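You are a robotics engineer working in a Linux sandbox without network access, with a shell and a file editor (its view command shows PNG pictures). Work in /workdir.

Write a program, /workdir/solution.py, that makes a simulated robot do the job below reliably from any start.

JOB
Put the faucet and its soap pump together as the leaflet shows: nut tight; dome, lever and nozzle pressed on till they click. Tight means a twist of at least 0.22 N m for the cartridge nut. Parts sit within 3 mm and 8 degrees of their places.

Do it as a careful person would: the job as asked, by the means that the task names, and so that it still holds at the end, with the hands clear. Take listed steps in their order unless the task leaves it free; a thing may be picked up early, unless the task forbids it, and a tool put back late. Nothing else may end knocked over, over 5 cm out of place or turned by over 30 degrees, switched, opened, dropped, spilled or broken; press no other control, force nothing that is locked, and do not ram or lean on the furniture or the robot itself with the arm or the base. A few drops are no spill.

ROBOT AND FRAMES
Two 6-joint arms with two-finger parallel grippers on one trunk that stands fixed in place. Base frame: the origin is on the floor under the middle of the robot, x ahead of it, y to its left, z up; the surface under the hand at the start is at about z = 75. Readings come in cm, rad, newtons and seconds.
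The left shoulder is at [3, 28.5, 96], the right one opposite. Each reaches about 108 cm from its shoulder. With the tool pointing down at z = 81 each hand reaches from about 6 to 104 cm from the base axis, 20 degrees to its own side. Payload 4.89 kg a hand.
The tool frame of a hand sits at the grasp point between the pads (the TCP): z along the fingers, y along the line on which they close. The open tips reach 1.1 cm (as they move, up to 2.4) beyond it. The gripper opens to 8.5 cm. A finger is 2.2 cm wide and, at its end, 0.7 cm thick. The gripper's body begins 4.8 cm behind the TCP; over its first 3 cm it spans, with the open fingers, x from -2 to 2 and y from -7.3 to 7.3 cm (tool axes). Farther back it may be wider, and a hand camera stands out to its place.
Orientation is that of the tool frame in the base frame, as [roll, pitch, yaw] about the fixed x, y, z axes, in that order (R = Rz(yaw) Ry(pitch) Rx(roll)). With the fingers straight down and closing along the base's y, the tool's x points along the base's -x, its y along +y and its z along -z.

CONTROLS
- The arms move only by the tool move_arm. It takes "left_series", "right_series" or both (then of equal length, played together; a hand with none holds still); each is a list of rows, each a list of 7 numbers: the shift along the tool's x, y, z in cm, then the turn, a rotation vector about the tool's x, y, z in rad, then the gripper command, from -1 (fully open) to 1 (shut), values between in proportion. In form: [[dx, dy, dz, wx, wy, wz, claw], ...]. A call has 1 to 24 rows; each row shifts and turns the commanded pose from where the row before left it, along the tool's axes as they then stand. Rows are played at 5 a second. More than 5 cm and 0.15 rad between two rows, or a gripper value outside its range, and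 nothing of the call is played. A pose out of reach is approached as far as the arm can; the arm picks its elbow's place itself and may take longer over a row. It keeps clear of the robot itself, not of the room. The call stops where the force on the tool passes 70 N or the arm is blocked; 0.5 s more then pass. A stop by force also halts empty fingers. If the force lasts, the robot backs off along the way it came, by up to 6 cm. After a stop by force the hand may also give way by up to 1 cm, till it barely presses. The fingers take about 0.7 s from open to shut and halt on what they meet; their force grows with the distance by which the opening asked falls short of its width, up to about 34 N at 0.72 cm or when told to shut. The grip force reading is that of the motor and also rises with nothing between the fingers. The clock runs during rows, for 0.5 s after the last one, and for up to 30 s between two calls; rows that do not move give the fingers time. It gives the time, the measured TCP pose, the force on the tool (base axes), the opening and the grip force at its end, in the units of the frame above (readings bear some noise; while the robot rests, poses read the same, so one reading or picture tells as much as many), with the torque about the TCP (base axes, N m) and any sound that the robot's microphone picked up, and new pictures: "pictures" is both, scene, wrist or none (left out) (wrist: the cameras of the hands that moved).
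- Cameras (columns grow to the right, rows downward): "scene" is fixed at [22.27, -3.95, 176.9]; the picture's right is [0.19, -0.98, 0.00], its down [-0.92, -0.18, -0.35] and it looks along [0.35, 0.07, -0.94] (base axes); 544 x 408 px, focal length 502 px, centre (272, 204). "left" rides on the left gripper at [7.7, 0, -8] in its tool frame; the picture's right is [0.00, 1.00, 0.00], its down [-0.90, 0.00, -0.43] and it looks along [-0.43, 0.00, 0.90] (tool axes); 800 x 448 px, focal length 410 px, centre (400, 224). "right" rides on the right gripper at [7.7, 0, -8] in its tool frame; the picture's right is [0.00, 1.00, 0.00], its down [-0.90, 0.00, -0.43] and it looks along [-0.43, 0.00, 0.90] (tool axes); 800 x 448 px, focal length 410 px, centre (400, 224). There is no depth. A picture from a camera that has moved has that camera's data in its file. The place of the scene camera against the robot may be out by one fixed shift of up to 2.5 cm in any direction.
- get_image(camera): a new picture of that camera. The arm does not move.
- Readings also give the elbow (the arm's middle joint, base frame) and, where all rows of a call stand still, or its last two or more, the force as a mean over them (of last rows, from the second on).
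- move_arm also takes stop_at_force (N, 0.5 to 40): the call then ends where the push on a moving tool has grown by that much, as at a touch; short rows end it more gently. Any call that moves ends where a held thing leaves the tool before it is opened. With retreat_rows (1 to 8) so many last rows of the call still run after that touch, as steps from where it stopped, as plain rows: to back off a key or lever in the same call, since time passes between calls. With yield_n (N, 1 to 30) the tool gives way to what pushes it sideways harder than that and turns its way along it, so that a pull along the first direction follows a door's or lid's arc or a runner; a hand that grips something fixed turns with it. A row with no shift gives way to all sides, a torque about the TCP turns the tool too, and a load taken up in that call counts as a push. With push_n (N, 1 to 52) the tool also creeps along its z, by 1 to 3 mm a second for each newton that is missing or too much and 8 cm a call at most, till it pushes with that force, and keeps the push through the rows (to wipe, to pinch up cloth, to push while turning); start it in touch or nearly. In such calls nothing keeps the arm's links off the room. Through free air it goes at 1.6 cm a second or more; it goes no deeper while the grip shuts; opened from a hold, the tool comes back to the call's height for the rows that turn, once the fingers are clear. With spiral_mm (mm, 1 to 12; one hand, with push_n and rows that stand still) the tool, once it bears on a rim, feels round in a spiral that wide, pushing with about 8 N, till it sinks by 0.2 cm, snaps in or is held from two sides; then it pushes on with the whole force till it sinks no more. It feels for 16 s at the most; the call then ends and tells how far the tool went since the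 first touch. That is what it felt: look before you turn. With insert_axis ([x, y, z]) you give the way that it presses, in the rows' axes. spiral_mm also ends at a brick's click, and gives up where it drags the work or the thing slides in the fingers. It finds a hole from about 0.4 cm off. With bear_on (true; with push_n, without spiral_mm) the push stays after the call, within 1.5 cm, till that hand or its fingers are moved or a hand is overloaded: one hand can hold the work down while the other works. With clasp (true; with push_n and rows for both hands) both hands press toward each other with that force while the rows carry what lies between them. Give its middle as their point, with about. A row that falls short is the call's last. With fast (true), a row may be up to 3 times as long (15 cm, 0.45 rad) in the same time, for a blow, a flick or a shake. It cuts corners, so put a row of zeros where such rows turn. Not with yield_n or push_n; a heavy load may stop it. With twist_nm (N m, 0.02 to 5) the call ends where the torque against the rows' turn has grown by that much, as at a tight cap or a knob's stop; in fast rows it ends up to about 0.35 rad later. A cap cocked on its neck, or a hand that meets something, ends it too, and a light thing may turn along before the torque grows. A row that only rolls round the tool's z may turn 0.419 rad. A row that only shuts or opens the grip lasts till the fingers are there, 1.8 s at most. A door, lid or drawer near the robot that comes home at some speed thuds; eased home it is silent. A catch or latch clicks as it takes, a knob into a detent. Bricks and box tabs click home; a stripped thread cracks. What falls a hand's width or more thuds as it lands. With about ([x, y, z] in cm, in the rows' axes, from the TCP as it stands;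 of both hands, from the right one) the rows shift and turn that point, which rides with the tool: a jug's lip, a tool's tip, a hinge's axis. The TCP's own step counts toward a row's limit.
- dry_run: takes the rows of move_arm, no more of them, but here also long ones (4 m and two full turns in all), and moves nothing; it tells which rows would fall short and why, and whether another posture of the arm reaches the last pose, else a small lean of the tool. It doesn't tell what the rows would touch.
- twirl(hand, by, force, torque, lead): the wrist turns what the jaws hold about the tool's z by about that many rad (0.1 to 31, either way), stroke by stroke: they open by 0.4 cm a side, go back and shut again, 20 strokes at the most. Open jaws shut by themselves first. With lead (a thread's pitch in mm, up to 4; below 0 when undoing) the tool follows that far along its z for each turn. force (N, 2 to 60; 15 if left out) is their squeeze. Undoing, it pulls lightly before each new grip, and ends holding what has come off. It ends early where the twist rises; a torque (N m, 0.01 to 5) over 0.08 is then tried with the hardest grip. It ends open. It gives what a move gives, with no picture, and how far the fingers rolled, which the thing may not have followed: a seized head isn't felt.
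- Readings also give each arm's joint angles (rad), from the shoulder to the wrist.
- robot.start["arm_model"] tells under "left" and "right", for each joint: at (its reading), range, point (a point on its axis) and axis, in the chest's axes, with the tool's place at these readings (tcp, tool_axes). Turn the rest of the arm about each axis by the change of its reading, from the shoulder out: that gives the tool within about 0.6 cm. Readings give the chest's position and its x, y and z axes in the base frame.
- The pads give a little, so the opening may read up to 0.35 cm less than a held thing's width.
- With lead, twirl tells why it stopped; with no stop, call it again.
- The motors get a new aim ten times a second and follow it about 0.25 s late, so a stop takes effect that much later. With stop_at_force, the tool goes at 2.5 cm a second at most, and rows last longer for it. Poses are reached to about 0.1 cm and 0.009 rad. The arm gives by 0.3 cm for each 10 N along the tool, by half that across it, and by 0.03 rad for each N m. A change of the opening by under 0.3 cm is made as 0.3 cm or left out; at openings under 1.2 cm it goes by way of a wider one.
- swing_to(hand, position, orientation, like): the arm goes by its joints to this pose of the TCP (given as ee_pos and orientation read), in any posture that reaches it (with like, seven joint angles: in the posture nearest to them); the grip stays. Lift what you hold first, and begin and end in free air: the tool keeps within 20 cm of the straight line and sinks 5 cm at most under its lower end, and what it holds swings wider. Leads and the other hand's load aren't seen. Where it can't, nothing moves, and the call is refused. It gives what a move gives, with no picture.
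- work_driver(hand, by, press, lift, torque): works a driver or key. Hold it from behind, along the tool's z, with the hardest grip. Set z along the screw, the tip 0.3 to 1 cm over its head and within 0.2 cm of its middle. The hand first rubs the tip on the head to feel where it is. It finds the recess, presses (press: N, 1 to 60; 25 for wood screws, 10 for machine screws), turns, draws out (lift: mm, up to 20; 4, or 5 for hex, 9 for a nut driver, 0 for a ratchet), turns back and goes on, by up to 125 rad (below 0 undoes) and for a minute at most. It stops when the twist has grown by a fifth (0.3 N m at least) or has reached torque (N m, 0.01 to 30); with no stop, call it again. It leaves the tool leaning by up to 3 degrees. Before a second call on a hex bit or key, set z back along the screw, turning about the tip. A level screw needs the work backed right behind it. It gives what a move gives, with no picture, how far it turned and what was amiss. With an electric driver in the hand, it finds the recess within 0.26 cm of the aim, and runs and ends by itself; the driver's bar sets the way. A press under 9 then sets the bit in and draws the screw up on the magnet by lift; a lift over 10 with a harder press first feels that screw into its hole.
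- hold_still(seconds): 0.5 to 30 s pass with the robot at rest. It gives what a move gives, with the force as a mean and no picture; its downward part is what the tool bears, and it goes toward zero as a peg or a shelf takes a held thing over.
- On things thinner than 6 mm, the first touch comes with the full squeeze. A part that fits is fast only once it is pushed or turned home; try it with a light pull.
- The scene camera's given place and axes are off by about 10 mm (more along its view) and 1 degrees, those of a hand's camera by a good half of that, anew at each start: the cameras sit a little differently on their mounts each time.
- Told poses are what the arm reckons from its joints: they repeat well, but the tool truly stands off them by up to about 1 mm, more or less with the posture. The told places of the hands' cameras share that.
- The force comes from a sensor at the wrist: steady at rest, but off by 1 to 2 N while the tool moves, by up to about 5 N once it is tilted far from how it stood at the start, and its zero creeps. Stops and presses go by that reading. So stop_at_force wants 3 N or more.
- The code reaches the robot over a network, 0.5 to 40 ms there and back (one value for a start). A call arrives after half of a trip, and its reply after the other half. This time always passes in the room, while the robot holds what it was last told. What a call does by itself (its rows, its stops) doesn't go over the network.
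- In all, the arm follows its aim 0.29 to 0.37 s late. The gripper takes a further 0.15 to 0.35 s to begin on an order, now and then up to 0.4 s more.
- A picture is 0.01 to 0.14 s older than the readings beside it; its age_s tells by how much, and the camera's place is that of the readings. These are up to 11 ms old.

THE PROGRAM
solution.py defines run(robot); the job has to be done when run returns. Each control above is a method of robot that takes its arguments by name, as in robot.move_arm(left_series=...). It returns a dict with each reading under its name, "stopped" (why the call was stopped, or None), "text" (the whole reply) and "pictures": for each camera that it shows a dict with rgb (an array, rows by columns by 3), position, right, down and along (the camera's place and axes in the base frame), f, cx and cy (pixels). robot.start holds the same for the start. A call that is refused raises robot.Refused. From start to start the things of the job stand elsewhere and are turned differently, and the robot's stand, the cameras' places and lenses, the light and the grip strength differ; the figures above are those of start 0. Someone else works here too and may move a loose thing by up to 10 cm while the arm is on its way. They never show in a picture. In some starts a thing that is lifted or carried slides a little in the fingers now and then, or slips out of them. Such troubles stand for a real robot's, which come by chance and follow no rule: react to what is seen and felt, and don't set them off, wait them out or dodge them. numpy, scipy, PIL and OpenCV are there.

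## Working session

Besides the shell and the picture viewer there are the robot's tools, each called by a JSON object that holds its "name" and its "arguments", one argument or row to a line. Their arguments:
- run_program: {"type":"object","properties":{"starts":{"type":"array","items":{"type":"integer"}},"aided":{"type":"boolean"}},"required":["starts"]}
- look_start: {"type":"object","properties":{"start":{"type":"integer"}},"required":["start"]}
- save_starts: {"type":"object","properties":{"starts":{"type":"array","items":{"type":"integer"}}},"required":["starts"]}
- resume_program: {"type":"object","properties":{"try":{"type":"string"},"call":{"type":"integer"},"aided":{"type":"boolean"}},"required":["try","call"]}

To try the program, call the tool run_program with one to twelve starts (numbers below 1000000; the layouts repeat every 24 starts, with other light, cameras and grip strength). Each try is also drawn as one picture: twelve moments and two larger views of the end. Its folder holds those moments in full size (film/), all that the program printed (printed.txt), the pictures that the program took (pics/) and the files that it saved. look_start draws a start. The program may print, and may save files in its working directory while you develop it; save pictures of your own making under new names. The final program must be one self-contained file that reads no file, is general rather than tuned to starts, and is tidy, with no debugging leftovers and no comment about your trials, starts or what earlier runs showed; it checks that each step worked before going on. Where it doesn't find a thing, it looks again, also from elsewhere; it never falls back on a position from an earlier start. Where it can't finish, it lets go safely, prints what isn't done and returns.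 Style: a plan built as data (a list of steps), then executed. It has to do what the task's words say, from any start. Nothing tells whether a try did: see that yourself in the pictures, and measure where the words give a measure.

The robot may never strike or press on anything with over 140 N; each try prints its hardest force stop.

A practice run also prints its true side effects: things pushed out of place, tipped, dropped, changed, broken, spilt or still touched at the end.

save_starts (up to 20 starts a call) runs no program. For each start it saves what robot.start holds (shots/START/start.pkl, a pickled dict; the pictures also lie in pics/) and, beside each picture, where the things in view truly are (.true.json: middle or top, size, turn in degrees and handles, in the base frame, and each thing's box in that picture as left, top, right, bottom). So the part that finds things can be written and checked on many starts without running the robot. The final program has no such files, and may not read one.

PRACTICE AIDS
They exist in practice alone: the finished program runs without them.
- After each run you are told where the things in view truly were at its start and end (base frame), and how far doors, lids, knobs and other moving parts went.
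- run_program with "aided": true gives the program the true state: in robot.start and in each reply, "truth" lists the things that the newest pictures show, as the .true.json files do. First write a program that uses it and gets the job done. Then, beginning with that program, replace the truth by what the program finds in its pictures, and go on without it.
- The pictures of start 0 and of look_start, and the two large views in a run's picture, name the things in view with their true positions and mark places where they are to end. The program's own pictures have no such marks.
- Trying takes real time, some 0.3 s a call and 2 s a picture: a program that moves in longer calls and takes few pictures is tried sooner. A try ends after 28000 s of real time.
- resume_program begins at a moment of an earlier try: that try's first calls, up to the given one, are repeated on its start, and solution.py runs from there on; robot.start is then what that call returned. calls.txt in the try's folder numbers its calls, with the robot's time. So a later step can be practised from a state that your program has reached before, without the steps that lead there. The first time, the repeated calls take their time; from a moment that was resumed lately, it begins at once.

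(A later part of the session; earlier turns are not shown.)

View /workdir/runs/029_start82/film.png

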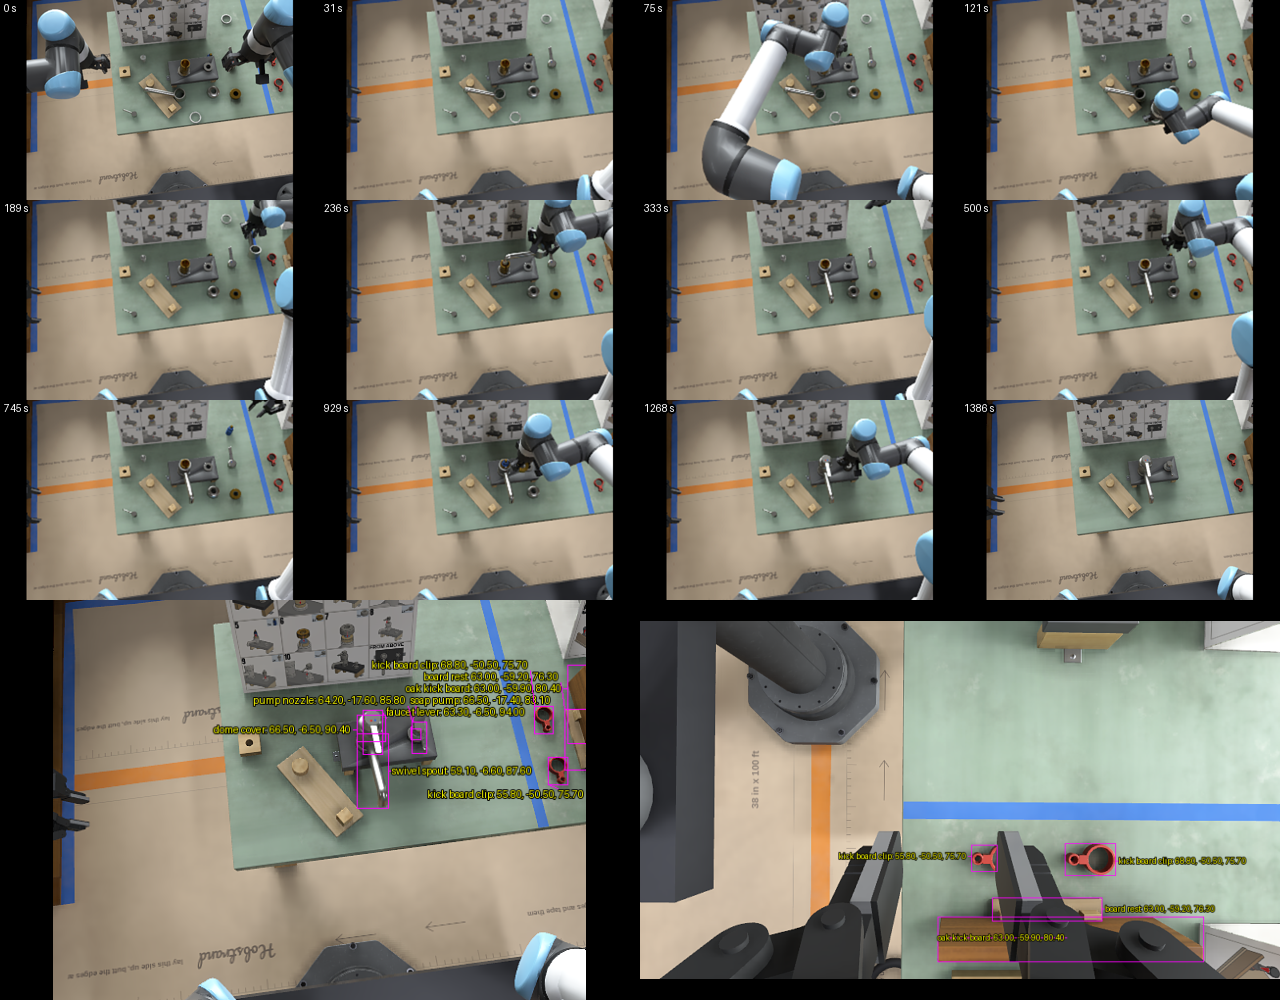

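```bash
cd /workdir; sed -n '/^\[119\]/,/^\[140\]/p;/^\[220\]/,/^\[272\]/p' runs/029_start82/dev.txt | cut -c1-190 | head -120; grep -n "def \|^class " dev/p8_fitter.py
```

```text
[119]   fit RING 0.85 moved [ 0.09 -0.01  0.17] [-0.3  1.1 -0. ] in deck [ 0.09 -0.01  6.47]
[119]   fit RING 0.86 moved [ 0.11 -0.   -0.31] [-0.3  1.2  0. ] in deck [ 0.11 -0.    6.59]
[119] STEP cartridge into the body, key in the slot 0
[119] CHOOSE cartridge right cost 9.2 at [ 73.12 -20.22  75.  ] open 1.4 grip 0 slant 0.0 goal [67. -7. 87.] 0.0 spin 135.0 slide [2.5 0. ] cpu 2.4
[122]   fit CARTRIDGE 0.62 moved [-0.04  0.04  0.  ] [-0.  -0.  -5.9] in deck [-6.59 13.74 -7.  ]
[122]   fit CARTRIDGE 0.63 moved [ 0.    0.01 -0.  ] [ 0.1  0.  -4.7] in deck [-6.59 13.75 -7.  ]
[122]   fit CARTRIDGE 0.77 moved [-0.    0.01 -0.01] [0.1 0.3 0.8] in deck [-6.59 13.74 -7.01]
[122]   fit LEVER 0.57 moved [-0.01  0.02 -0.  ] [ 0.  -0.  -0.5] in deck [-2.33 24.07 -7.04]
[122]   fit CARTRIDGE 0.76 moved [-0.01  0.   -0.  ] [-0.   0.  -0.1] in deck [-6.58 13.73 -7.01]
[122] TROUBLE the cartridge or something near it lies differently than it seemed
[127]   fit NUT 0.77 moved [ 0.01 -0.01 -0.  ] [-0.  0. -0.] in deck [12.27 22.7  -7.04]
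[127] CHOOSE cartridge right cost 9.7 at [ 73.18 -20.23  74.99] open 1.4 grip 0 slant 0.0 goal [67. -7. 87.] 0.0 spin -15.0 slide [2.5 0. ] cpu 2.4
[130]   fit CARTRIDGE 0.75 moved [-0.02  0.01  0.  ] [0.1 0.2 0.1] in deck [-6.57 13.72 -7.01]
[130]   fit CARTRIDGE 0.75 moved [-0.01  0.    0.  ] [-0.  0.  0.] in deck [-6.56 13.72 -7.01]
[130]   fit CARTRIDGE 0.58 moved [0.   0.01 0.02] [-0.  -0.  12.6] in deck [-6.57 13.73 -6.99]
[130]   fit LEVER 0.58 moved [-0.02  0.01 -0.  ] [ 0.  -0.  -0.5] in deck [-2.31 24.07 -7.04]
[130]   fit CARTRIDGE 0.55 moved [-0.01 -0.01  0.  ] [-0.  -0.   2.5] in deck [-6.56 13.72 -6.99]
[130] TROUBLE the cartridge or something near it lies differently than it seemed
[135]   fit NUT 0.79 moved [-0.01 -0.02  0.  ] [-0.  0. -0.] in deck [12.29 22.7  -7.04]
[135] CHOOSE cartridge right cost 10.5 at [ 73.15 -20.22  75.01] open 1.4 grip 0 slant 15.0 goal [67. -7. 87.] 0.0 spin -75.0 slide [2.5 0. ] cpu 2.1
[137]   fit CARTRIDGE 0.54 moved [ 0.05  0.04 -0.01] [-0.2  0.2 11.7] in deck [-6.58 13.79 -6.99]
[137] TROUBLE the cartridge is not where it was
[141]   fit NUT 0.78 moved [ 0.01 -0.02 -0.  ] [-0.  0. -0.] in deck [12.27 22.7  -7.04]
[141]   fit CARTRIDGE 0.04 moved [-0.01  0.07 -0.  ] [ 0.  -0.  -0.1] in deck [-0.01  0.07  5.5 ]
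[141]   fit CARTRIDGE 0.16 moved [ 0.08  0.15 -0.  ] [-0.   0.  -0.3] in deck [0.09 0.21 5.5 ]
[141]   fit CARTRIDGE 0.08 moved [ 0.01  0.08 -0.  ] [ 0.  -0.  -0.1] in deck [0.01 0.08 6.4 ]
[141]   fit CARTRIDGE 0.13 moved [0.18 0.01 0.  ] [ 0. -0. -0.] in deck [0.2  0.07 6.4 ]
[147] EXAMINE cartridge at [ 73.38 -20.29  78.31] -> 0.56 [ 73.34 -20.27  78.22] lean 0.0 cpu 47
[154] EXAMINE cartridge at [66.27 -6.71 90.74] -> 0.13 [66.32 -6.54 90.1 ] lean 0.0 cpu 39
[161] EXAMINE cartridge at [ 58.6  -19.63  77.59] -> 0.13 [ 63.93 -18.02  85.38] lean 179.0 cpu 29
[161] CHOOSE cartridge right cost 10.9 at [ 73.16 -20.24  74.98] open 1.4 grip 0 slant 0.0 goal [67. -7. 87.] 0.0 spin -15.0 slide [2.5 0. ] cpu 1.8
[163]   fit CARTRIDGE 0.76 moved [-0.01  0.03 -0.  ] [ 0.1  0.2 -0.5] in deck [-6.56 13.72 -7.02]
[163]   fit CARTRIDGE 0.77 moved [-0.01  0.01 -0.  ] [-0.   0.  -0.2] in deck [-6.55 13.72 -7.02]
[163]   fit CARTRIDGE 0.55 moved [-0.    0.01  0.01] [-0.  0. 10.] in deck [-6.56 13.72 -7.01]
[163]   fit LEVER 0.58 moved [-0.01  0.02 -0.  ] [ 0.  -0.  -0.4] in deck [-2.32 24.07 -7.04]
[163]   fit CARTRIDGE 0.54 moved [-0.   -0.01  0.  ] [-0.  -0.   2.1] in deck [-6.55 13.71 -7.01]
[163] TROUBLE the cartridge or something near it lies differently than it seemed
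[168]   fit NUT 0.78 moved [-0.02 -0.01  0.  ] [-0.  0.  0.] in deck [12.3  22.7  -7.04]
[168] CHOOSE cartridge right cost 11.8 at [ 73.14 -20.21  74.99] open 1.4 grip 0 slant 15.0 goal [67. -7. 87.] 0.0 spin -75.0 slide [2.5 0. ] cpu 2.1
[170]   fit CARTRIDGE 0.56 moved [ 0.03  0.03 -0.01] [-0.3  0.1 13.4] in deck [-6.57 13.76 -7.02]
[170] TROUBLE the cartridge is not where it was
[174]   fit NUT 0.77 moved [ 0.02 -0.02 -0.  ] [0. 0. 0.] in deck [12.26 22.71 -7.04]
[174]   fit CARTRIDGE 0.04 moved [-0.02  0.06 -0.  ] [ 0.  -0.  -0.1] in deck [-0.02  0.06  5.5 ]
[174]   fit CARTRIDGE 0.16 moved [ 0.06  0.19 -0.  ] [-0.   0.  -0.4] in deck [0.05 0.25 5.5 ]
[174]   fit CARTRIDGE 0.0 moved [-0.01  0.04 -0.  ] [ 0.  -0.  -0.1] in deck [-0.01  0.04  6.4 ]
[174]   fit CARTRIDGE 0.0 moved [0.19 0.06 0.  ] [ 0.  -0.  -0.1] in deck [0.18 0.1  6.4 ]
[180] EXAMINE cartridge at [ 73.41 -20.29  78.36] -> 0.57 [ 73.35 -20.28  78.21] lean 0.0 cpu 35
[187] EXAMINE cartridge at [ 59.62 -40.59  78.19] -> 0.09 [ 63.21 -44.02  75.87] lean 89.0 cpu 23
[194] EXAMINE cartridge at [66.31 -6.76 90.74] -> 0.13 [66.26 -6.55 90.07] lean 0.0 cpu 40
[194] CHOOSE cartridge right cost 12.2 at [ 73.16 -20.25  74.97] open 1.4 grip 0 slant 0.0 goal [67. -7. 87.] 0.0 spin -15.0 slide [2.5 0. ] cpu 2.4
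[194] CHOOSE cartridge right cost 9.5 at [ 73.16 -20.25  74.97] open 1.4 grip 1 slant 30.0 goal [ 62. -38.  75.] 0.0 spin -30.0 slide [ 2.17 -1.25] cpu 48.1
[196]   fit CARTRIDGE 0.71 moved [-0.    0.02  0.02] [ 0.2  0.1 -0.6] in deck [-6.58 13.74 -7.  ]
[198] move_arm r 13 {'stop_at_force': 5.0} pos [74.54, -21.13, 80.22] F [0.5, 0.0, 0.3] w 4.36 0.0 
[199] move_arm r 5 {'stop_at_force': 5.0} pos [73.88, -20.73, 78.92] F [0.5, 0.0, 0.4] w 4.36 0.1 
[200]   fit CARTRIDGE 0.77 moved [-0.06  0.03 -0.03] [ 0.3  0.3 -0. ] in deck [-6.51 13.7  -7.04]
[201] move_arm r 1 {} pos [73.66, -21.27, 79.0] F [-7.4, -14.7, 5.2] w 2.93 27.8 
[205] move_arm r 1 {} pos [61.47, -38.92, 81.98] F [-0.5, 1.4, -0.4] w 2.93 27.8 
[206]   fit CARTRIDGE 0.34 moved [-0.17 -0.21 -0.13] [-1.8 -1.2 -1.7] in deck [ 4.42 31.7  -4.17]
[206]   fit CARTRIDGE 0.31 moved [-0.16 -0.27 -0.08] [-2.   0.2 -2.1] in deck [ 4.48 31.7  -4.12]
[206]   fit CARTRIDGE 0.33 moved [-0.03 -0.34  0.28] [-3.9 -2.4 -2.7] in deck [ 4.39 31.52 -4.36]
[206]   fit CARTRIDGE 0.19 moved [-0.65  0.05  0.18] [ 1.5  6.6 -2.4] in deck [ 3.83 30.6  -5.08]
[206]   fit CARTRIDGE 0.2 moved [-1.    0.24  0.16] [ 4.6  9.7 -0.7] in deck [ 3.47 29.93 -5.7 ]
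[206]   fit CARTRIDGE 0.26 moved [-0.24 -0.23 -0.35] [-0.5  3.2 -2.9] in deck [ 4.6  31.93 -3.79]
[206]   fit CARTRIDGE 0.29 moved [ 0.02 -0.27 -0.37] [1.2 2.1 0.6] in deck [ 4.17 31.36 -4.06]
[206]   fit CARTRIDGE 0.33 moved [ 0.25 -0.39 -0.04] [-0.6 -0.9  0.5] in deck [ 4.13 31.28 -4.34]
[206]   fit CARTRIDGE 0.31 moved [ 0.37 -0.47  0.3 ] [-2.9 -3.9 -0.2] in deck [ 4.04 31.09 -4.6 ]
[206]   fit CARTRIDGE 0.17 moved [-0.11 -0.14  0.08] [-0.   0.1  0.6] in deck [ 3.55 30.3  -5.42]
[206]   fit CARTRIDGE 0.31 moved [ 0.06 -0.22  0.14] [-3.  -4.6 -0.7] in deck [ 4.29 31.71 -2.95]
[206]   fit CARTRIDGE 0.31 moved [-0.52 -0.17  0.33] [-3.8  1.  -5.4] in deck [ 4.69 31.87 -4.06]
[206]   fit CARTRIDGE 0.24 moved [-1.1   0.18  0.28] [ 2.5 11.8 -5.6] in deck [ 4.17 30.98 -4.72]
[206]   fit CARTRIDGE 0.19 moved [-0.61 -0.04  0.06] [ 0.6  6.1 -3.5] in deck [ 4.22 31.15 -5.54]
[206]   fit CARTRIDGE 0.17 moved [-0.2  -0.3   0.25] [-3.  -0.3 -3.6] in deck [ 4.32 31.26 -5.96]
[206]   fit CARTRIDGE 0.29 moved [-0.64 -0.11  0.  ] [-2.2  3.6 -5.5] in deck [ 4.79 32.06 -3.78]
[206]   fit CARTRIDGE 0.13 moved [-0.07 -0.04 -0.02] [ 0.5  0.3 -0.3] in deck [ 3.23 30.05 -2.9 ]
[206]   fit CARTRIDGE 0.17 moved [-0.1   0.12  0.34] [-1.  -0.4  1. ] in deck [ 3.08 30.44 -2.44]
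[206]   fit CARTRIDGE 0.14 moved [ 0.02 -0.24  0.25] [-0.9  0.   0.8] in deck [ 3.77 30.11 -2.98]
[206]   fit CARTRIDGE 0.16 moved [ 0.25 -0.21 -0.1 ] [-0.6 -1.8 -0.6] in deck [ 3.12 29.83 -3.86]
[206]   fit CARTRIDGE 0.13 moved [ 0.1  -0.21  0.15] [-0.3 -2.  -0.7] in deck [ 3.53 30.42 -3.27]
[206]   fit CARTRIDGE 0.16 moved [-0.23  0.11  0.08] [0.7 1.  0.5] in deck [ 3.06 30.28 -2.79]
[206]   fit CARTRIDGE 0.14 moved [ 0.46 -0.31  0.29] [-2.7 -5.3  1.5] in deck [ 3.97 30.58 -3.56]
[206]   fit CARTRIDGE 0.13 moved [ 0.32 -0.33  0.02] [-1.9 -2.3  1.8] in deck [ 3.39 30.16 -4.15]
[206]   fit CARTRIDGE 0.18 moved [ 0.15 -0.26  0.01] [-1.8 -3.2 -0.7] in deck [ 3.64 30.59 -3.63]
[206]   fit CARTRIDGE 0.18 moved [ 0.15 -0.25 -0.08] [-2.3 -4.5 -3.4] in deck [ 3.28 30.67 -3.54]
[206]   fit CARTRIDGE 0.15 moved [ 0.17 -0.25  0.12] [-2.2 -3.2  4.7] in deck [ 4.   30.51 -3.63]
[206]   fit CARTRIDGE 0.15 moved [ 0.16 -0.31  0.18] [-1.  -2.5  0.2] in deck [ 3.59 30.38 -4.13]
[206]   fit CARTRIDGE 0.28 moved [ 0.1  -0.23  0.09] [-1.4 -1.6 -2. ] in deck [ 3.79 30.84 -3.71]
[206]   fit CARTRIDGE 0.24 moved [ 0.08 -0.26 -0.17] [-1.2 -1.8 -4.4] in deck [ 3.42 30.81 -3.78]
[206]   fit CARTRIDGE 0.2 moved [ 0.32 -0.29  0.18] [-1.1 -3.   1.5] in deck [ 4.22 30.91 -3.83]
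[206]   fit CARTRIDGE 0.22 moved [ 0.23 -0.37  0.02] [-3.3 -5.  -0.2] in deck [ 3.73 30.6  -4.47]
[206]   fit CARTRIDGE 0.24 moved [ 0.02 -0.22 -0.08] [-0.8  0.2 -2.4] in deck [ 3.91 30.97 -3.96]
[206]   fit CARTRIDGE 0.2 moved [ 0.02 -0.22  0.04] [-2.5 -1.8 -2.7] in deck [ 3.62 31.09 -3.73]
[206]   fit CARTRIDGE 0.24 moved [ 0.3  -0.3   0.04] [-1.1 -3.1  1.6] in deck [ 4.36 31.11 -4.04]
[206]   fit CARTRIDGE 0.28 moved [ 0.01 -0.26 -0.05] [-1.4 -1.6 -0.1] in deck [ 3.79 30.66 -4.54]
[206]   fit CARTRIDGE 0.27 moved [ 0.2  -0.39  0.19] [-5.3 -6.2 -3.8] in deck [ 4.28 31.51 -3.88]
[206]   fit CARTRIDGE 0.29 moved [ 0.08 -0.34  0.09] [-6.3 -5.4 -3.6] in deck [ 3.9  31.45 -3.84]
[206]   fit CARTRIDGE 0.25 moved [ 0.25 -0.21  0.15] [-2.2 -5.8 -0.4] in deck [ 4.45 31.42 -3.97]
[206]   fit CARTRIDGE 0.27 moved [-0.16 -0.18  0.09] [ 0.4  2.8 -1.8] in deck [ 3.9  30.83 -4.46]
[206]   fit CARTRIDGE 0.3 moved [ 0.05 -0.36  0.05] [-4.3 -3.7 -2.9] in deck [ 4.41 31.62 -4.01]
[206]   fit CARTRIDGE 0.32 moved [ 0.   -0.39  0.  ] [-4.8 -2.2 -4.9] in deck [ 4.1  31.65 -3.98]
[206]   fit CARTRIDGE 0.28 moved [ 0.19 -0.23  0.2 ] [-1.2 -4.   0.9] in deck [ 4.62 31.66 -3.92]
[206]   fit CARTRIDGE 0.26 moved [-0.05 -0.29  0.28] [-4.2 -3.1 -3.6] in deck [ 4.19 31.24 -4.37]
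[206]   fit CARTRIDGE 0.31 moved [-0.16 -0.27 -0.08] [-2.   0.2 -2.1] in deck [ 4.48 31.7  -4.12]
[206]   fit CARTRIDGE 0.31 moved [-0.21 -0.36 -0.1 ] [-2.9  2.  -6.2] in deck [ 4.27 31.73 -4.1 ]
[206]   fit CARTRIDGE 0.25 moved [-0.03 -0.16  0.08] [0.5 0.3 2.1] in deck [ 4.68 31.73 -4.  ]
[206]   fit CARTRIDGE 0.33 moved [-0.03 -0.34  0.28] [-3.9 -2.4 -2.7] in deck [ 4.39 31.52 -4.36]
[206]   fit CARTRIDGE 0.32 moved [-0.38 -0.14 -0.15] [ 0.5  4.4 -1.6] in deck [ 4.53 31.8  -4.19]
[206]   fit CARTRIDGE 0.32 moved [-0.34 -0.22 -0.18] [ 0.   5.  -4.8] in deck [ 4.34 31.9  -4.18]
[206]   fit CARTRIDGE 0.26 moved [-0.3  -0.05 -0.08] [2.1 3.1 2.5] in deck [ 4.71 31.81 -4.15]
[206]   fit CARTRIDGE 0.34 moved [-0.22 -0.28  0.19] [-2.4  2.1 -3.2] in deck [ 4.49 31.61 -4.43]
[206]   fit CARTRIDGE 0.31 moved [-0.58 -0.01 -0.22] [ 2.6  7.6 -0.9] in deck [ 4.6  31.95 -4.28]
[206]   fit CARTRIDGE 0.32 moved [-0.36 -0.05 -0.26] [ 3.1  6.5 -2.7] in deck [ 4.35 32.18 -4.23]
[206]   fit CARTRIDGE 0.27 moved [-0.53  0.07 -0.18] [3.1 6.2 2.3] in deck [ 4.75 31.95 -4.25]
[206]   fit CARTRIDGE 0.36 moved [-0.37 -0.15  0.09] [-0.1  5.  -1.9] in deck [ 4.52 31.76 -4.51]
[206]   fit CARTRIDGE 0.23 moved [-0.36 -0.15 -0.23] [-1.4  3.9 -2.2] in deck [ 4.91 32.48 -4.1 ]
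[206]   fit CARTRIDGE 0.3 moved [-0.22 -0.12 -0.24] [ 0.2  2.4 -1.4] in deck [ 4.56 32.63 -4.06]
[206]   fit CARTRIDGE 0.21 moved [-0.56  0.01 -0.2 ] [-0.7  6.5 -0.7] in deck [ 5.   32.23 -4.18]
[206]   fit CARTRIDGE 0.32 moved [-0.54 -0.02  0.02] [ 1.6  7.  -1. ] in deck [ 4.57 31.91 -4.58]
[206]   fit CARTRIDGE 0.28 moved [-0.15 -0.21 -0.2 ] [-0.4  2.6 -1. ] in deck [ 5.11 32.94 -3.8 ]
[206]   fit CARTRIDGE 0.23 moved [-0.06 -0.22 -0.21] [-0.3  1.4 -0.8] in deck [ 4.77 33.05 -3.77]
[206]   fit CARTRIDGE 0.26 moved [-0.14 -0.13 -0.22] [-2.5  3.9 -1.3] in deck [ 5.36 32.86 -3.81]
8:class Handler(Scout):
11:    def __init__(self, robot):
16:    def sight(self, grasp):
34:    def grip(self, grasp):
53:    def take_in_place(self, thing, kind, goal, fitting=True):
61:    def fetch(self, grasp):
72:    def measure_load(grasp, view):
74:        def fitted(pose, widths):
92:    def line_up(self, grasp, height, exactly=True):
116:    def let_go(self, arm):
121:    def set_down(self, grasp):
132:    def set_aside(self, thing, kind, keep_clear):
138:    def put_away(self, grasp):
146:    def regain(self, grasp):
155:    def draw_back(self, arm):
166:    def empty_hands(self):
188:class Fitter(Handler):
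191:    def __init__(self, robot):
195:    def seat(self, step):
198:    def goals(self, step):
201:    def hints(self, step):
208:    def sits(self, thing, step, above=0.35):
215:    def in_place(self, step, above):
224:    def best_way(self, planner, step, detour):
236:    def swing_spout_aside(self, step, bar):
249:    def take_for(self, step):
265:    def insert(self, step):
285:    def inspect(self, arm, step):
298:    def leave(self, arm, step):
302:    def verify(self, thing, step):
312:    def accept(self, thing, step):
317:    def clicked(self):
320:    def press_on_top(self, thing, step, *forces):
336:    def stuck(self, step):
344:    def slide_in(self, step):
353:    def screw_on(self, step):
367:    def snap_on(self, step):
382:    def swivel(self, thing, kind, goal):
390:    def turn_to_front(self, step):
404:    def make_room(self, step):
427:    def recover(self, step):
438:    def carry_out(self, step):
```

```bash
cd /workdir; sed -n 1,187p dev/p8_fitter.py
```

```text
# ------------------------------------------------------------------------------------- handling

LIFT = 3.0              # high enough that a part which slips falls free of the fingers


class Handler(Scout):
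    """Takes, carries and lets go of parts."""

    def __init__(self, robot):
        super().__init__(robot)
        self.grasp = None       # the grasp under way
        self.spot = None        # where the work was last

    def sight(self, grasp):
        """Brings the open hand before the thing and makes sure of where it lies."""
        arm, kind, known, bench = grasp.arm, grasp.kind, grasp.thing, self.bench
        if arm.opening < grasp.opening - 3:
            arm.set_opening(grasp.opening)
        arm.claw = claw_for(grasp.opening)
        view = self.look_from(arm, known.pose @ grasp.hold @ shift(z=-APPROACH))
        seen = fit(known, [view], kind.slack, (8, 6, 5, *FINE), bench.around(known))
        if kind is cartridge and grasp.fitting:
            seen = bench.refit(seen, kind, [view], kind.slack)
        if seen.score < SEEN or norm(seen.middle - known.middle) > 2:
            raise Trouble(f"the {kind.name} is not where it was")
        bench.update(known, seen)
        grasp.thing = seen
        if bench.forget_vanished([view]) or pose_gap(known.pose, seen.pose) > 2:
            self.grasp, self.spot = None, seen.middle
            raise Trouble(f"the {kind.name} or something near it lies differently than it seemed")

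    def grip(self, grasp):
        """Closes the hand on the thing."""
        self.grasp = grasp
        self.planner.tried.append(grasp.thing.pose @ grasp.hold)
        self.sight(grasp)
        arm, name, thing = grasp.arm, grasp.kind.name, grasp.thing
        tool = above_table(thing.pose @ grasp.hold, grasp.grip.width)
        arm.follow(tool @ shift(z=0.5 - APPROACH))
        if arm.feel(tool @ shift(z=-1.5)) or arm.feel(tool) > 0.35:
            raise Trouble(f"the fingers met something on their way to the {name}")
        view, screens = arm.look(), self.bench.around(thing)
        if view.share_of(thing, screens) > 0.25:
            seen = fit(thing, [view], grasp.kind.slack, (12, 10, 8, 6, 5, *FINE), screens)
            if seen.score < 0.25 or norm((seen.middle - thing.middle)[:2]) > 0.6:
                raise Trouble(f"the {name} is no longer between the fingers")
        arm.set_opening(0)
        if not max(0.15, grasp.grip.width - 0.6) < arm.opening < grasp.grip.width + 0.9:
            raise Trouble(f"the fingers missed the {name}")

    def take_in_place(self, thing, kind, goal, fitting=True):
        """Grips a thing on the deck, to turn it there."""
        grasp = self.planner.choose([thing], kind, any_of(goal), fitting, lifting=False)
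        if grasp is None:
            raise Trouble(f"there is no way to get at the {kind.name}")
        self.grip(grasp)
        return grasp

    def fetch(self, grasp):
        """Takes the thing and lifts it clear."""
        self.grip(grasp)
        arm, thing = grasp.arm, grasp.thing
        self.bench.forget(thing)
        arm.load = Thing(thing.shape, inverse(arm.pose) @ thing.pose)
        arm.load_width, arm.load_sag = arm.opening, grasp.kind.sag * (grasp.grip is grasp.kind.grips[0])
        offsets = 0.3 * Z, grasp.slide + 0.3 * Z, grasp.slide + LIFT * Z
        arm.follow(*(shift(*offset) @ arm.pose for offset in offsets), step=0.8)

    @staticmethod
    def measure_load(grasp, view):
        """The held part as the view shows it; it may have slid or turned between the pads."""
        def fitted(pose, widths):
            return fit(Thing(grasp.kind.shape, pose), [view], [0.4, 0.15, 0.4, 0.02, 0.12, 0.12], widths, axes=pads)

        pads = view.tool @ shift(z=tip_reach(grasp.arm.opening) - 0.4)
        known = view.tool @ grasp.arm.load.pose
        held = fitted(known, (12, 10, 8, 6, 5, *FINE))
        if held.score < 0.8 or pose_gap(held.pose, known) > 0.25:
            changes = [shift(x, 0, z) for x in (0, -0.7, 0.7) for z in (0, 0.7, 1.4, 2.1, -0.7)]
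            changes += [shift(z=z) @ turn(Y, pitch) @ turn(Z, spin)
                        for pitch in np.arange(-7, 8) * 0.15 for z in (0, 0.7)
                        for spin in ((0, -0.25, 0.25) if grasp.kind.keyed and not z else (0,))]
            rough = sorted((fitted(pads @ change @ inverse(pads) @ known, (20, 15, 11, 8, 5, 3)) for change in changes),
                           key=lambda thing: -thing.score)
            other = best_of(fitted(thing.pose, (8, 6, 5, *FINE)) for thing in rough[:4])
            if other.score > held.score + 0.06:
                held = other
        return held

    def line_up(self, grasp, height, exactly=True):
        """Brings the held part to a height above a goal; returns the tool's pose for the part at that goal."""
        arm, bench = grasp.arm, self.bench
        for _ in range(4):
            if grasp.goal is None or pose_gap(grasp.hold, inverse(arm.load.pose)) > 0.7:
                grasp.hold = inverse(arm.load.pose)
                grasp.goal = self.planner.place(grasp, arm.pose, 25 if exactly else 100)[1]
            if grasp.goal is None:
                raise Trouble(f"the {grasp.kind.name} cannot be put down as it is held")
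            aimed = grasp.goal @ inverse(arm.load.pose)
            view = self.look_from(arm, shift(z=height + arm.load_sag) @ aimed)
            held = self.measure_load(grasp, view)
            if held.score > SEEN:
                arm.load = Thing(held.shape, inverse(view.tool) @ held.pose)
            elif exactly:
                raise Trouble(f"the {grasp.kind.name} could not be made out in the hand")
            deck = fit(bench.deck, [view], [0.2, 0.2, 0.05, 0.002, 0.002, 0.005], (5, *FINE), [held, *bench.fitted])
            drift = deck.pose @ inverse(bench.deck.pose) if exactly and deck.score > 0.45 else np.eye(4)
            seated = drift @ grasp.goal @ inverse(arm.load.pose)
            if pose_gap(aimed, grasp.goal @ inverse(arm.load.pose)) < (0.7 if exactly else 1.5):
                arm.follow(shift(z=height) @ seated)
                return seated
        raise Trouble(f"the {grasp.kind.name} does not keep still in the hand")

    def let_go(self, arm):
        arm.release()
        arm.back_off(APPROACH)
        self.grasp, self.spot = None, arm.pose[:3, 3]

    def set_down(self, grasp):
        """Lays the held part on the bench and sees how it comes to rest."""
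        arm, kind = grasp.arm, grasp.kind
        arm.feel(shift(z=-0.4) @ self.line_up(grasp, LIFT, exactly=False), force=3.5)
        left = Thing(kind.shape, arm.pose @ arm.load.pose)
        self.let_go(arm)
        thing = self.examine(kind, left.middle, [left.pose])
        if thing.score < SEEN:
            raise Trouble(f"the {kind.name} is not where it was put down")
        self.bench.loose[thing] = kind

    def set_aside(self, thing, kind, keep_clear):
        grasp = self.planner.choose([thing], kind, self.planner.resting_places(thing, kind, keep_clear))
        if grasp:
            self.fetch(grasp)
            self.set_down(grasp)

    def put_away(self, grasp):
        """Brings the held part to a free place on the bench, unless it sticks where it is."""
        arm = grasp.arm
        if not arm.feel(shift(z=2) @ arm.pose, force=10):
            held = Thing(grasp.kind.shape, arm.pose @ arm.load.pose)
            grasp.goals, grasp.goal = self.planner.resting_places(held, grasp.kind), None
            self.set_down(grasp)

    def regain(self, grasp):
        """Sees whether a part that has slipped still hangs between the fingers, and how."""
        arm = grasp.arm
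        arm.set_opening(0)
        if arm.opening > 0.25:
            arm.load, arm.load_width = Thing(grasp.kind.shape, inverse(grasp.hold)), arm.opening
            held = self.measure_load(grasp, arm.look())
            arm.load = Thing(held.shape, inverse(arm.pose) @ held.pose) if held.score > SEEN else None

    def draw_back(self, arm):
        """Frees the hand; what is still between the fingers is first lowered till it bears."""
        arm.load = None
        if arm.claw > 0.99:
            arm.set_opening(0)
            if arm.opening > 0.25:
                arm.feel(shift(z=TABLE + 0.2 - hand_at(arm.pose, arm.opening)[:, 2].min()) @ arm.pose, force=4)
                arm.release()
        if not self.planner.is_free(arm, arm.pose):
            arm.back_off(5)

    def empty_hands(self):
        """Ends the grasp under way, whatever has become of it."""
        grasp = self.grasp
        if grasp and grasp.arm.claw > 0.99 and grasp.thing not in self.bench.others():
            with contextlib.suppress(Trouble):
                if not grasp.arm.load:
                    self.regain(grasp)
                if grasp.arm.load:
                    self.put_away(grasp)
        if self.grasp:
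            self.grasp = None
            self.bench.forget(grasp.thing)
            self.draw_back(grasp.arm)


# ----------------------------------------------------------------------------------- assembling

ATTEMPTS = 12
TIGHT = 0.33            # N m
SNAP = 24, 38           # N
```

```bash
cd /workdir; cat dev/p7_scout.py
```

```text
# -------------------------------------------------------------------------------- looking around

LIKELY, CERTAIN = 0.45, 0.58


class Scout:
    """Moves the hands about and finds out where things are."""

    def __init__(self, robot):
        self.arms = [Arm(robot, "right"), Arm(robot, "left")]
        self.bench = self.planner = None
        self.views = []

    def arm_for(self, spot):
        return self.arms[int(spot[1] > 0)]

    def travel(self, arm, goal):
        if self.planner:
            step = 1.4 if arm.load else 3.5
            arm.follow(*self.planner.route(arm, goal, step), step=step)
        else:
            arm.follow(arm.at_height(max(106, arm.height)), goal)

    def park(self, arm):
        if not arm.is_at(arm.home, 1):
            self.travel(arm, arm.home)

    def move(self, arm, goal):
        self.park(self.arms[arm is self.arms[0]])
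        self.travel(arm, goal)

    def look_from(self, arm, pose):
        self.move(arm, pose)
        return arm.look()

    def look_down(self, arm, spot):
        """Looks from high above the spot, or from as near to it as the arm reaches."""
        return self.look_from(arm, arm.reined(camera_above((*spot[:2], TABLE), 43, arm.side * np.pi / 2)))

    def sweep(self, arm):
        """Looks at the deck from three sides, and down on this arm's half of the bench."""
        deck, views = self.bench.deck.pose, []
        middle = carry(deck, (0, 4, 0))
        for side in (-1.1, 0, 1.1):
            poses = (camera_above(middle, 33 / np.cos(slant), heading(middle - arm.base) + side * share, slant)
                     for share, slant in ((1, 0.445), (0.8, 0.55), (0.6, 0.65), (0.4, 0.75)))
            views += [self.look_from(arm, pose) for pose in itertools.islice(filter(arm.reaches, poses), 1)]
        spots = sorted((carry(deck, (x, y, 0)) for x in (-12, 12) for y in (-22, -2, 18, 38)),
                       key=lambda spot: arm.side * round(spot[1], -1))
        return views + [self.look_down(arm, spot) for spot in spots[4:]]

    def close_views(self, spot):
        """Looks at the spot from above and from two sides, with the hand that comes closest."""
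        def viewpoints(arm):
            found = []
            for side, slant in ((-1.6, 0.5), (0, 0.1), (1.6, 0.5)):
                poses = (arm.reined(camera_above(spot, distance, heading(spot - arm.base) + share * side, slant))
                         for distance in (27, 32, 38) for share in (1, 0.6, 1.4))
                found += itertools.islice((pose for pose in poses if self.planner.is_free(arm, pose)), 1)
            return found

        options = {arm: viewpoints(arm) for arm in sorted(self.arms, key=lambda arm: norm(arm.pose[:3, 3] - spot))}
        arm = max(options, key=lambda arm: round(sum(20 / norm(pose[:3, 3] - spot) for pose in options[arm])))
        return [self.look_from(arm, pose) for pose in options[arm]] or [self.look_down(arm, spot)]

    def find_deck(self):
        for spot in ((66, -3), (60, -28), (60, 25), (82, -3), (45, -3)):
            view = self.look_down(self.arm_for(spot), spot)
            atlas = Atlas([view], np.subtract(spot, (28, 22)), np.add(spot, (28, 22)))
            deck = best_of(fit(place, [view], [1, 1, 1, 0.02, 0.02, 0.1], (6, 5, *FINE[:4]))
                           for place in atlas.search(DECK, [shift(z=DECK_TOP)], all_yaws(DECK), 3))
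            if deck.score > 0.52:
                self.bench, self.views = Bench(Thing(DECK, level(deck.pose, DECK_TOP))), [view]
                return
        raise Trouble("the deck was not found")

    def calibrate(self, arm, widths):
        """Finds the deck's place and the camera's true seat on the hand together."""
        deck = self.bench.deck
        views = [view for view in self.views if view.camera is arm.camera and view.holds(view.project(deck.middle), 60)]
        deck = fit(deck, views, [1, 1, 0.03, 0.002, 0.002, 0.1], widths, camera=arm.camera)
        if deck.score < 0.5:
            arm.camera = Camera()
            raise Trouble(f"the {arm.name} camera could not be calibrated")
        self.bench.deck = Thing(DECK, level(deck.pose, DECK_TOP))

    def survey(self, _step):
        self.planner = None
        self.find_deck()
        bench = self.bench
        for arm in self.arms:
            self.views += self.sweep(arm)
            self.calibrate(arm, (14, 12, 10, 8, 6, 5, *FINE))
        bench.find_leaflet(self.views)
        bench.find_outline(self.views)
        self.planner = Planner(bench, self.arms)
        for arm in self.arms[::-1]:
            over = carry(bench.deck.pose, (0, 0, 14))
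            poses = [shift(*over) @ turn(Z, heading(over - arm.base) + side) @ DOWN for side in (-0.8, 0.8)]
            self.views += [self.look_from(arm, arm.reined(pose)) for pose in poses]
            self.calibrate(arm, (6, 5, *FINE))
        bench.find_standing(LOOSE, self.views, *bench.area())
        self.find_missing(self.views, *bench.area())
        bench.find_clutter(self.views)

    def examine(self, kind, spot, hints=()):
        """The likeliest pose of a part near the spot, seen from close by; hints are poses to try as well."""
        bench, views = self.bench, self.close_views(spot)
        hinted = [bench.refit(Thing(kind.shape, pose), kind, views, kind.slack) for pose in hints
                  if norm((carry(pose, kind.shape.middle) - spot)[:2]) < 6]
        found = [Thing(kind.shape, shift(*spot)), *hinted]
        for leaning in (False, True):
            if best_of(found).score < (CERTAIN if leaning else 0.7):
                found += bench.find_fallen(kind, views, spot - 5, spot + 5, leaning)
        return max(found, key=lambda thing: thing.score + 0.08 * (thing in hinted))

    def search(self, kind, views, low, high, hints=()):
        """Examines the few places where the views may show a part; returns the best find."""
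        bench = self.bench
        places = bench.find_fallen(kind, views, low, high)
        places += [bench.refit(Thing(kind.shape, pose), kind, views, kind.slack) for pose in hints]
        best = Thing(kind.shape, np.eye(4))
        for _ in range(3):
            if places and best.score < CERTAIN:
                spot = best_of(places).middle
                best = best_of([best, self.examine(kind, spot, hints)])
                places = [place for place in places if norm((place.middle - spot)[:2]) > 4]
        return best

    def find_missing(self, views, low, high, hints=None, enough=LIKELY):
        """Looks for all that is unaccounted for; hints holds, by kind, poses to try as well."""
        bench = self.bench
        bench.find_standing([kind for kind in bench.missing() if not kind.grips], views, low, high)
        for kind in bench.missing():
            if kind.grips:
                thing = self.search(kind, views, low, high, (hints or {}).get(kind, ()))
                if thing.score > enough:
                    bench.loose[thing] = kind

    def look_around(self, spot, hints):
        """Takes stock again of what lies near the spot."""
        views = [self.look_down(self.arm_for(spot), spot + offset) for offset in (-9 * X, 9 * X)]
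        for known in self.bench.fitted_as(spout):
            seen = self.bench.swivelled(known, views)
            if seen.score > LIKELY:
                self.bench.update(known, seen)
        self.bench.forget_vanished(views)
        self.find_missing(views, spot - 20, spot + 20, hints)

    def look_everywhere(self, hints, enough):
        views = [view for arm in self.arms for view in self.sweep(arm)]
        self.bench.forget_vanished(views)
        self.find_missing(views, *self.bench.area(), hints, enough)
```

```bash
cd /workdir; grep -n "SEEN" dev/p[1-5]*.py | head; sed -n '/def refit/,/def find_standing/p;/def forget_vanished/,/^    def [a-z]/p' dev/p5_bench.py; cat dev/rec.py | head -70; cat dev/replay.py; grep -n "def pose_gap" -A8 dev/p1_geom.py
```

```text
dev/p5_bench.py:5:SEEN = 0.36
dev/p5_bench.py:111:            if found and found.score > SEEN and self.bears(found):
    def refit(self, thing, kind, views, slack):
        """The thing fitted to the four nearest views that show it."""
        screens = self.around(thing)
        shares = {view: view.share_of(thing, screens) for view in views}
        near = sorted((view for view in views if shares[view] > 0.3),
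                      key=lambda view: norm(view.eye - thing.middle) / shares[view])[:4]
        if not near:
            return Thing(thing.shape, thing.pose)
        if kind is cartridge:
            thing = turned_to_key(fit(thing, near, slack, FINE[:3], screens), views, screens)
        widths = FINE if min(norm(view.eye - thing.middle) for view in near) > 34 else (7, 6, 5, *FINE)
        return self.judged(fit(thing, near, slack, widths, screens), near, screens)

    def judged(self, thing, views, screens):
        """The thing scored without the edges that the assembly would show anyway."""
        assembly = [self.deck, *self.fitted]
        if thing.score > 0.3 and gap(thin(thing.skin, 150), assembly, 1) < 1:
            thing.score = support(thing, views, screens, assembly)
        return thing

    def swivelled(self, known, views):
        """A fitted part, turned about its axis to where the views show it."""
        starts = [Thing(known.shape, known.pose @ turn(Z, spin)) for spin in np.arange(-10, 11) * 0.13]
        slack, screens = (0.05, 0.05, 0.05, 0.005, 0.005, 0.2), self.around(known)
        found = [fit(start, views, slack, (7, 6, 5, *FINE), screens, known.pose) for start in starts
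                 if any(view.share_of(start) > 0.6 for view in views)]
        return best_of([Thing(known.shape, known.pose), *found])

    def missing(self):
        kinds = list(LOOSE)
        for shape in (thing.shape for thing in (*self.loose, *self.fitted)):
            kinds.remove(next(kind for kind in kinds if kind.shape is shape))
        return kinds

    def find_standing(self, kinds, views, low, high):
    def forget_vanished(self, views):
        """Drops the loose things whose places the views show without them; returns whether there were any."""
        gone = []
        for thing, kind in self.loose.items():
            screens = self.around(thing)
            clear = [view for view in views if view.share_of(thing, screens) > 0.6
                     and (view.eye - thing.middle)[2] > 0.65 * norm(view.eye - thing.middle)]
            if clear and fit(thing, clear, 0.3 * np.array(kind.slack), FINE[:3], screens).score < 0.2:
                gone.append(thing)
        for thing in gone:
            self.forget(thing)
        return bool(gone)

    def bareness(self, points, views, screens):


# ---- development wrapper: records every call and every fit
import pickle as _pickle, time as _time, traceback as _tb
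_LOG=[]; _FITS=[]; _OUT=open('dev.txt','w')
def _say(*a):
    print(f'[{len(_LOG)-1}]',*a,file=_OUT); _OUT.flush()
np.set_printoptions(precision=2,suppress=True,linewidth=200)
class _Rec:
    def __init__(s,robot): s._r=robot; s.start=robot.start; s.Refused=robot.Refused; _LOG.append(('start',{},s._pack(robot.start)))
    def _pack(s,rep):
        rep=dict(rep); rep['pictures']={k:{**p,'rgb':cv2.imencode('.png',p['rgb'])[1]} for k,p in (rep.get('pictures') or {}).items()}; return rep
    def __getattr__(s,name):
        def call(**k):
            rep=getattr(s._r,name)(**k); _LOG.append((name,k,s._pack(rep)))
            h=k.get('hand') or ('left' if 'left_series' in k else 'right')
            opts={a:b for a,b in k.items() if 'series' not in a and a!='pictures'}
            extra=[l for l in rep['text'].split('\n') if not l.startswith(('left_','right_','chest','time_s','left joints','right joints','truth'))]
            rows=k.get(h+'_series',[])
            if name!='get_image' and (opts or extra or (len(rows)==1)):
                _say(name,h[0],len(rows),opts,'pos',rep[h+'_ee_pos'],'F',rep[h+'_force'],'w',rep[h+'_grip_width'],rep[h+'_finger_force'],' / '.join(extra).replace("the force on the tool changed by as much as was asked; the commanded pose now lies on the row's line, as far along as the tool got",'touch'))
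            return rep
        return call
_SHAPES={id(v):k for k,v in list(globals().items()) if isinstance(v,Shape)}
_vinit=View.__init__
def _vnew(s,pic,*a,**k): _vinit(s,pic,*a,**k); s.call=len(_LOG)-1
View.__init__=_vnew
_fit=fit
def fit(thing,views,slack,widths,screens=(),axes=None,camera=None):
    out=_fit(thing,views,slack,widths,screens,axes,camera)
    if len(views)==1 and _LOG and views[0].call==len(_LOG)-1 and _STATE.get('busy'):
        n=_SHAPES.get(id(thing.shape)); d=to_twist(inverse(thing.pose)@out.pose)
        _say('  fit',n,round(out.score,2),'moved',d[:3],np.degrees(d[3:]).round(1),'in deck',to_twist(inverse(_STATE['fitter'].bench.deck.pose)@out.pose)[:3])
        _FITS.append(dict(call=views[0].call,shape=n,pose=out.pose,score=out.score,corr=views[0].camera.correction,screens=[(_SHAPES.get(id(t.shape)),t.pose) for t in screens]))
    return out
_STATE={}
_choose=Planner.choose
def _c(s,things,kind,goals,*a,**k):
    t=_time.process_time(); g=_choose(s,things,kind,goals,*a,**k); _STATE['busy']=True
    if g: _say('CHOOSE',kind.name,g.arm.name,'cost',round(g.cost,1),'at',g.thing.pose[:3,3],'open',round(g.opening-g.grip.width,1),'grip',kind.grips.index(g.grip),'slant',np.degrees(lean(g.thing.pose@g.hold@DOWN)).round(),'goal',g.goal[:3,3].round(),np.degrees(lean(g.goal)).round(),'spin',np.degrees(heading(g.hold[:3,0])).round(),'slide',g.slide[:2],'cpu',round(_time.process_time()-t,1))
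    return g
Planner.choose=_c
_ex=Scout.examine
def _e(s,kind,spot,hints=()):
    busy=_STATE.get('busy'); _STATE['busy']=False; t=_time.process_time(); r=_ex(s,kind,spot,hints); _STATE['busy']=busy
    _say('EXAMINE',kind.name,'at',spot,'->',round(r.score,2),r.middle,'lean',np.degrees(lean(r.pose)).round(),'cpu',round(_time.process_time()-t)); 
    _FITS.append(dict(call=len(_LOG)-1,shape=_SHAPES.get(id(r.shape)),pose=r.pose,score=r.score,corr=[a for a in s.arms if a.name==_LOG[-1][1].get('camera')][0].camera.correction,screens=[]))
    return r
Scout.examine=_e
_co=Fitter.carry_out
def _cc(s,step): _say('STEP',step.title,round(_LOG[-1][2].get('time_s',0))); return _co(s,step)
Fitter.carry_out=_cc
_finit=Fitter.__init__
def _fi(s,*a): _finit(s,*a); _STATE['fitter']=s
Fitter.__init__=_fi
_tinit=Trouble.__init__
def _ti(s,*a): _tinit(s,*a); _say('TROUBLE',*a)
Trouble.__init__=_ti
_run=run
def run(robot):
    rec=_Rec(robot)
    try: _run(rec)
    except Exception: _say(_tb.format_exc()); print(_tb.format_exc().strip().split("\n")[-1][:150])
    finally:
        _pickle.dump(_LOG,open('log.pkl','wb')); _pickle.dump(_FITS,open('fits.pkl','wb'))
"""Replays a logged run against the current source (or the run's own) and returns the fitter at the end."""
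from util import *
import traceback
class End(BaseException): pass
class Fake:
    class Refused(Exception): pass
    def __init__(s,log,upto=None,loud=True): s.log=log; s.i=0; s.start=unpack(log[0][2]); s.upto=upto or len(log)-1; s.loud=loud
    def __getattr__(s,name):
        def call(**k):
            s.i+=1
            if s.i>s.upto: raise End()
            n,kk,r=s.log[s.i]
            if n!=name or any(('series' in a) and (a not in kk) for a in k): print('diverged at',s.i,n,name); raise End()
            return unpack(r)
        return call
def replay(run,upto=None,own=False):
    d=glob.glob(f'/workdir/runs/{run}')[0]
    if own:
        import util; src=open(d+'/solution.py').read().split('# ---- development wrapper')[0]; util.source=lambda: src
    S=module(); log=pickle.load(open(d+'/log.pkl','rb')); robot=Fake(log,upto); box={}
    init=S.Fitter.__init__
    def new(s,*a): init(s,*a); box['f']=s
    S.Fitter.__init__=new
    vinit=S.View.__init__
    def vnew(s,*a,**k): vinit(s,*a,**k); s.call=robot.i; box.setdefault('views',{})[robot.i]=s
    S.View.__init__=vnew
    tb=None
    try: S.run(robot)
    except End: tb=sys.exc_info()[2]
    except Exception: traceback.print_exc(limit=-3); tb=sys.exc_info()[2]
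    frames={}
    while tb: frames[tb.tb_frame.f_code.co_name]=tb.tb_frame.f_locals; tb=tb.tb_next
    return S,box['f'],frames,box.get('views')
```

```bash
cd /workdir; cat dev/show.py; python dev/show.py 029_start82 122 130 137 222 229 242
```

```text
from util import *
S=module()
run=sys.argv[1]; d=glob.glob(f'/workdir/runs/{run}')[0]
log=pickle.load(open(d+'/log.pkl','rb')); fits=pickle.load(open(d+'/fits.pkl','rb'))
calls=sorted({f['call'] for f in fits}); 
if len(sys.argv)>2: calls=[int(c) for c in sys.argv[2:]]
ims=[]
for c in calls:
    n,k,r=log[c]; r=unpack(r); h=k['camera']; last=[x[2] for x in log[:c] if 'left_ee_pos' in x[2]][-1]
    fs=[f for f in fits if f['call']==c]; cam=S.Camera()
    if fs: cam.correction=fs[0]['corr']
    v=S.View(r['pictures'][h],cam,toolpose(S,last,h),last[h+'_grip_width']); im=np.ascontiguousarray(v.rgb[...,::-1])
    best={}
    for f in fs:
        if f['shape'] not in best or f['score']>=best[f['shape']]['score']: best[f['shape']]=f
    for i,f in enumerate(best.values()):
        t=S.Thing(getattr(S,f['shape']),f['pose']); P,_=v.outline(t,[S.Thing(getattr(S,a),p) for a,p in f['screens'] if a])
        for q in v.project(S.carry(t.pose,P)): cv2.circle(im,(int(round(q[0])),int(round(q[1]))),1,[(255,0,255),(0,0,255),(255,255,0)][i%3],-1)
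    im=im[::-1,::-1][:,160:640].copy(); cv2.putText(im,f'{c} '+' '.join(f"{f['shape']} {f['score']:.2f}" for f in best.values()),(5,440),0,.55,(0,255,255),2); ims.append(im)
mont(ims,4 if len(ims)>3 else len(ims))
```

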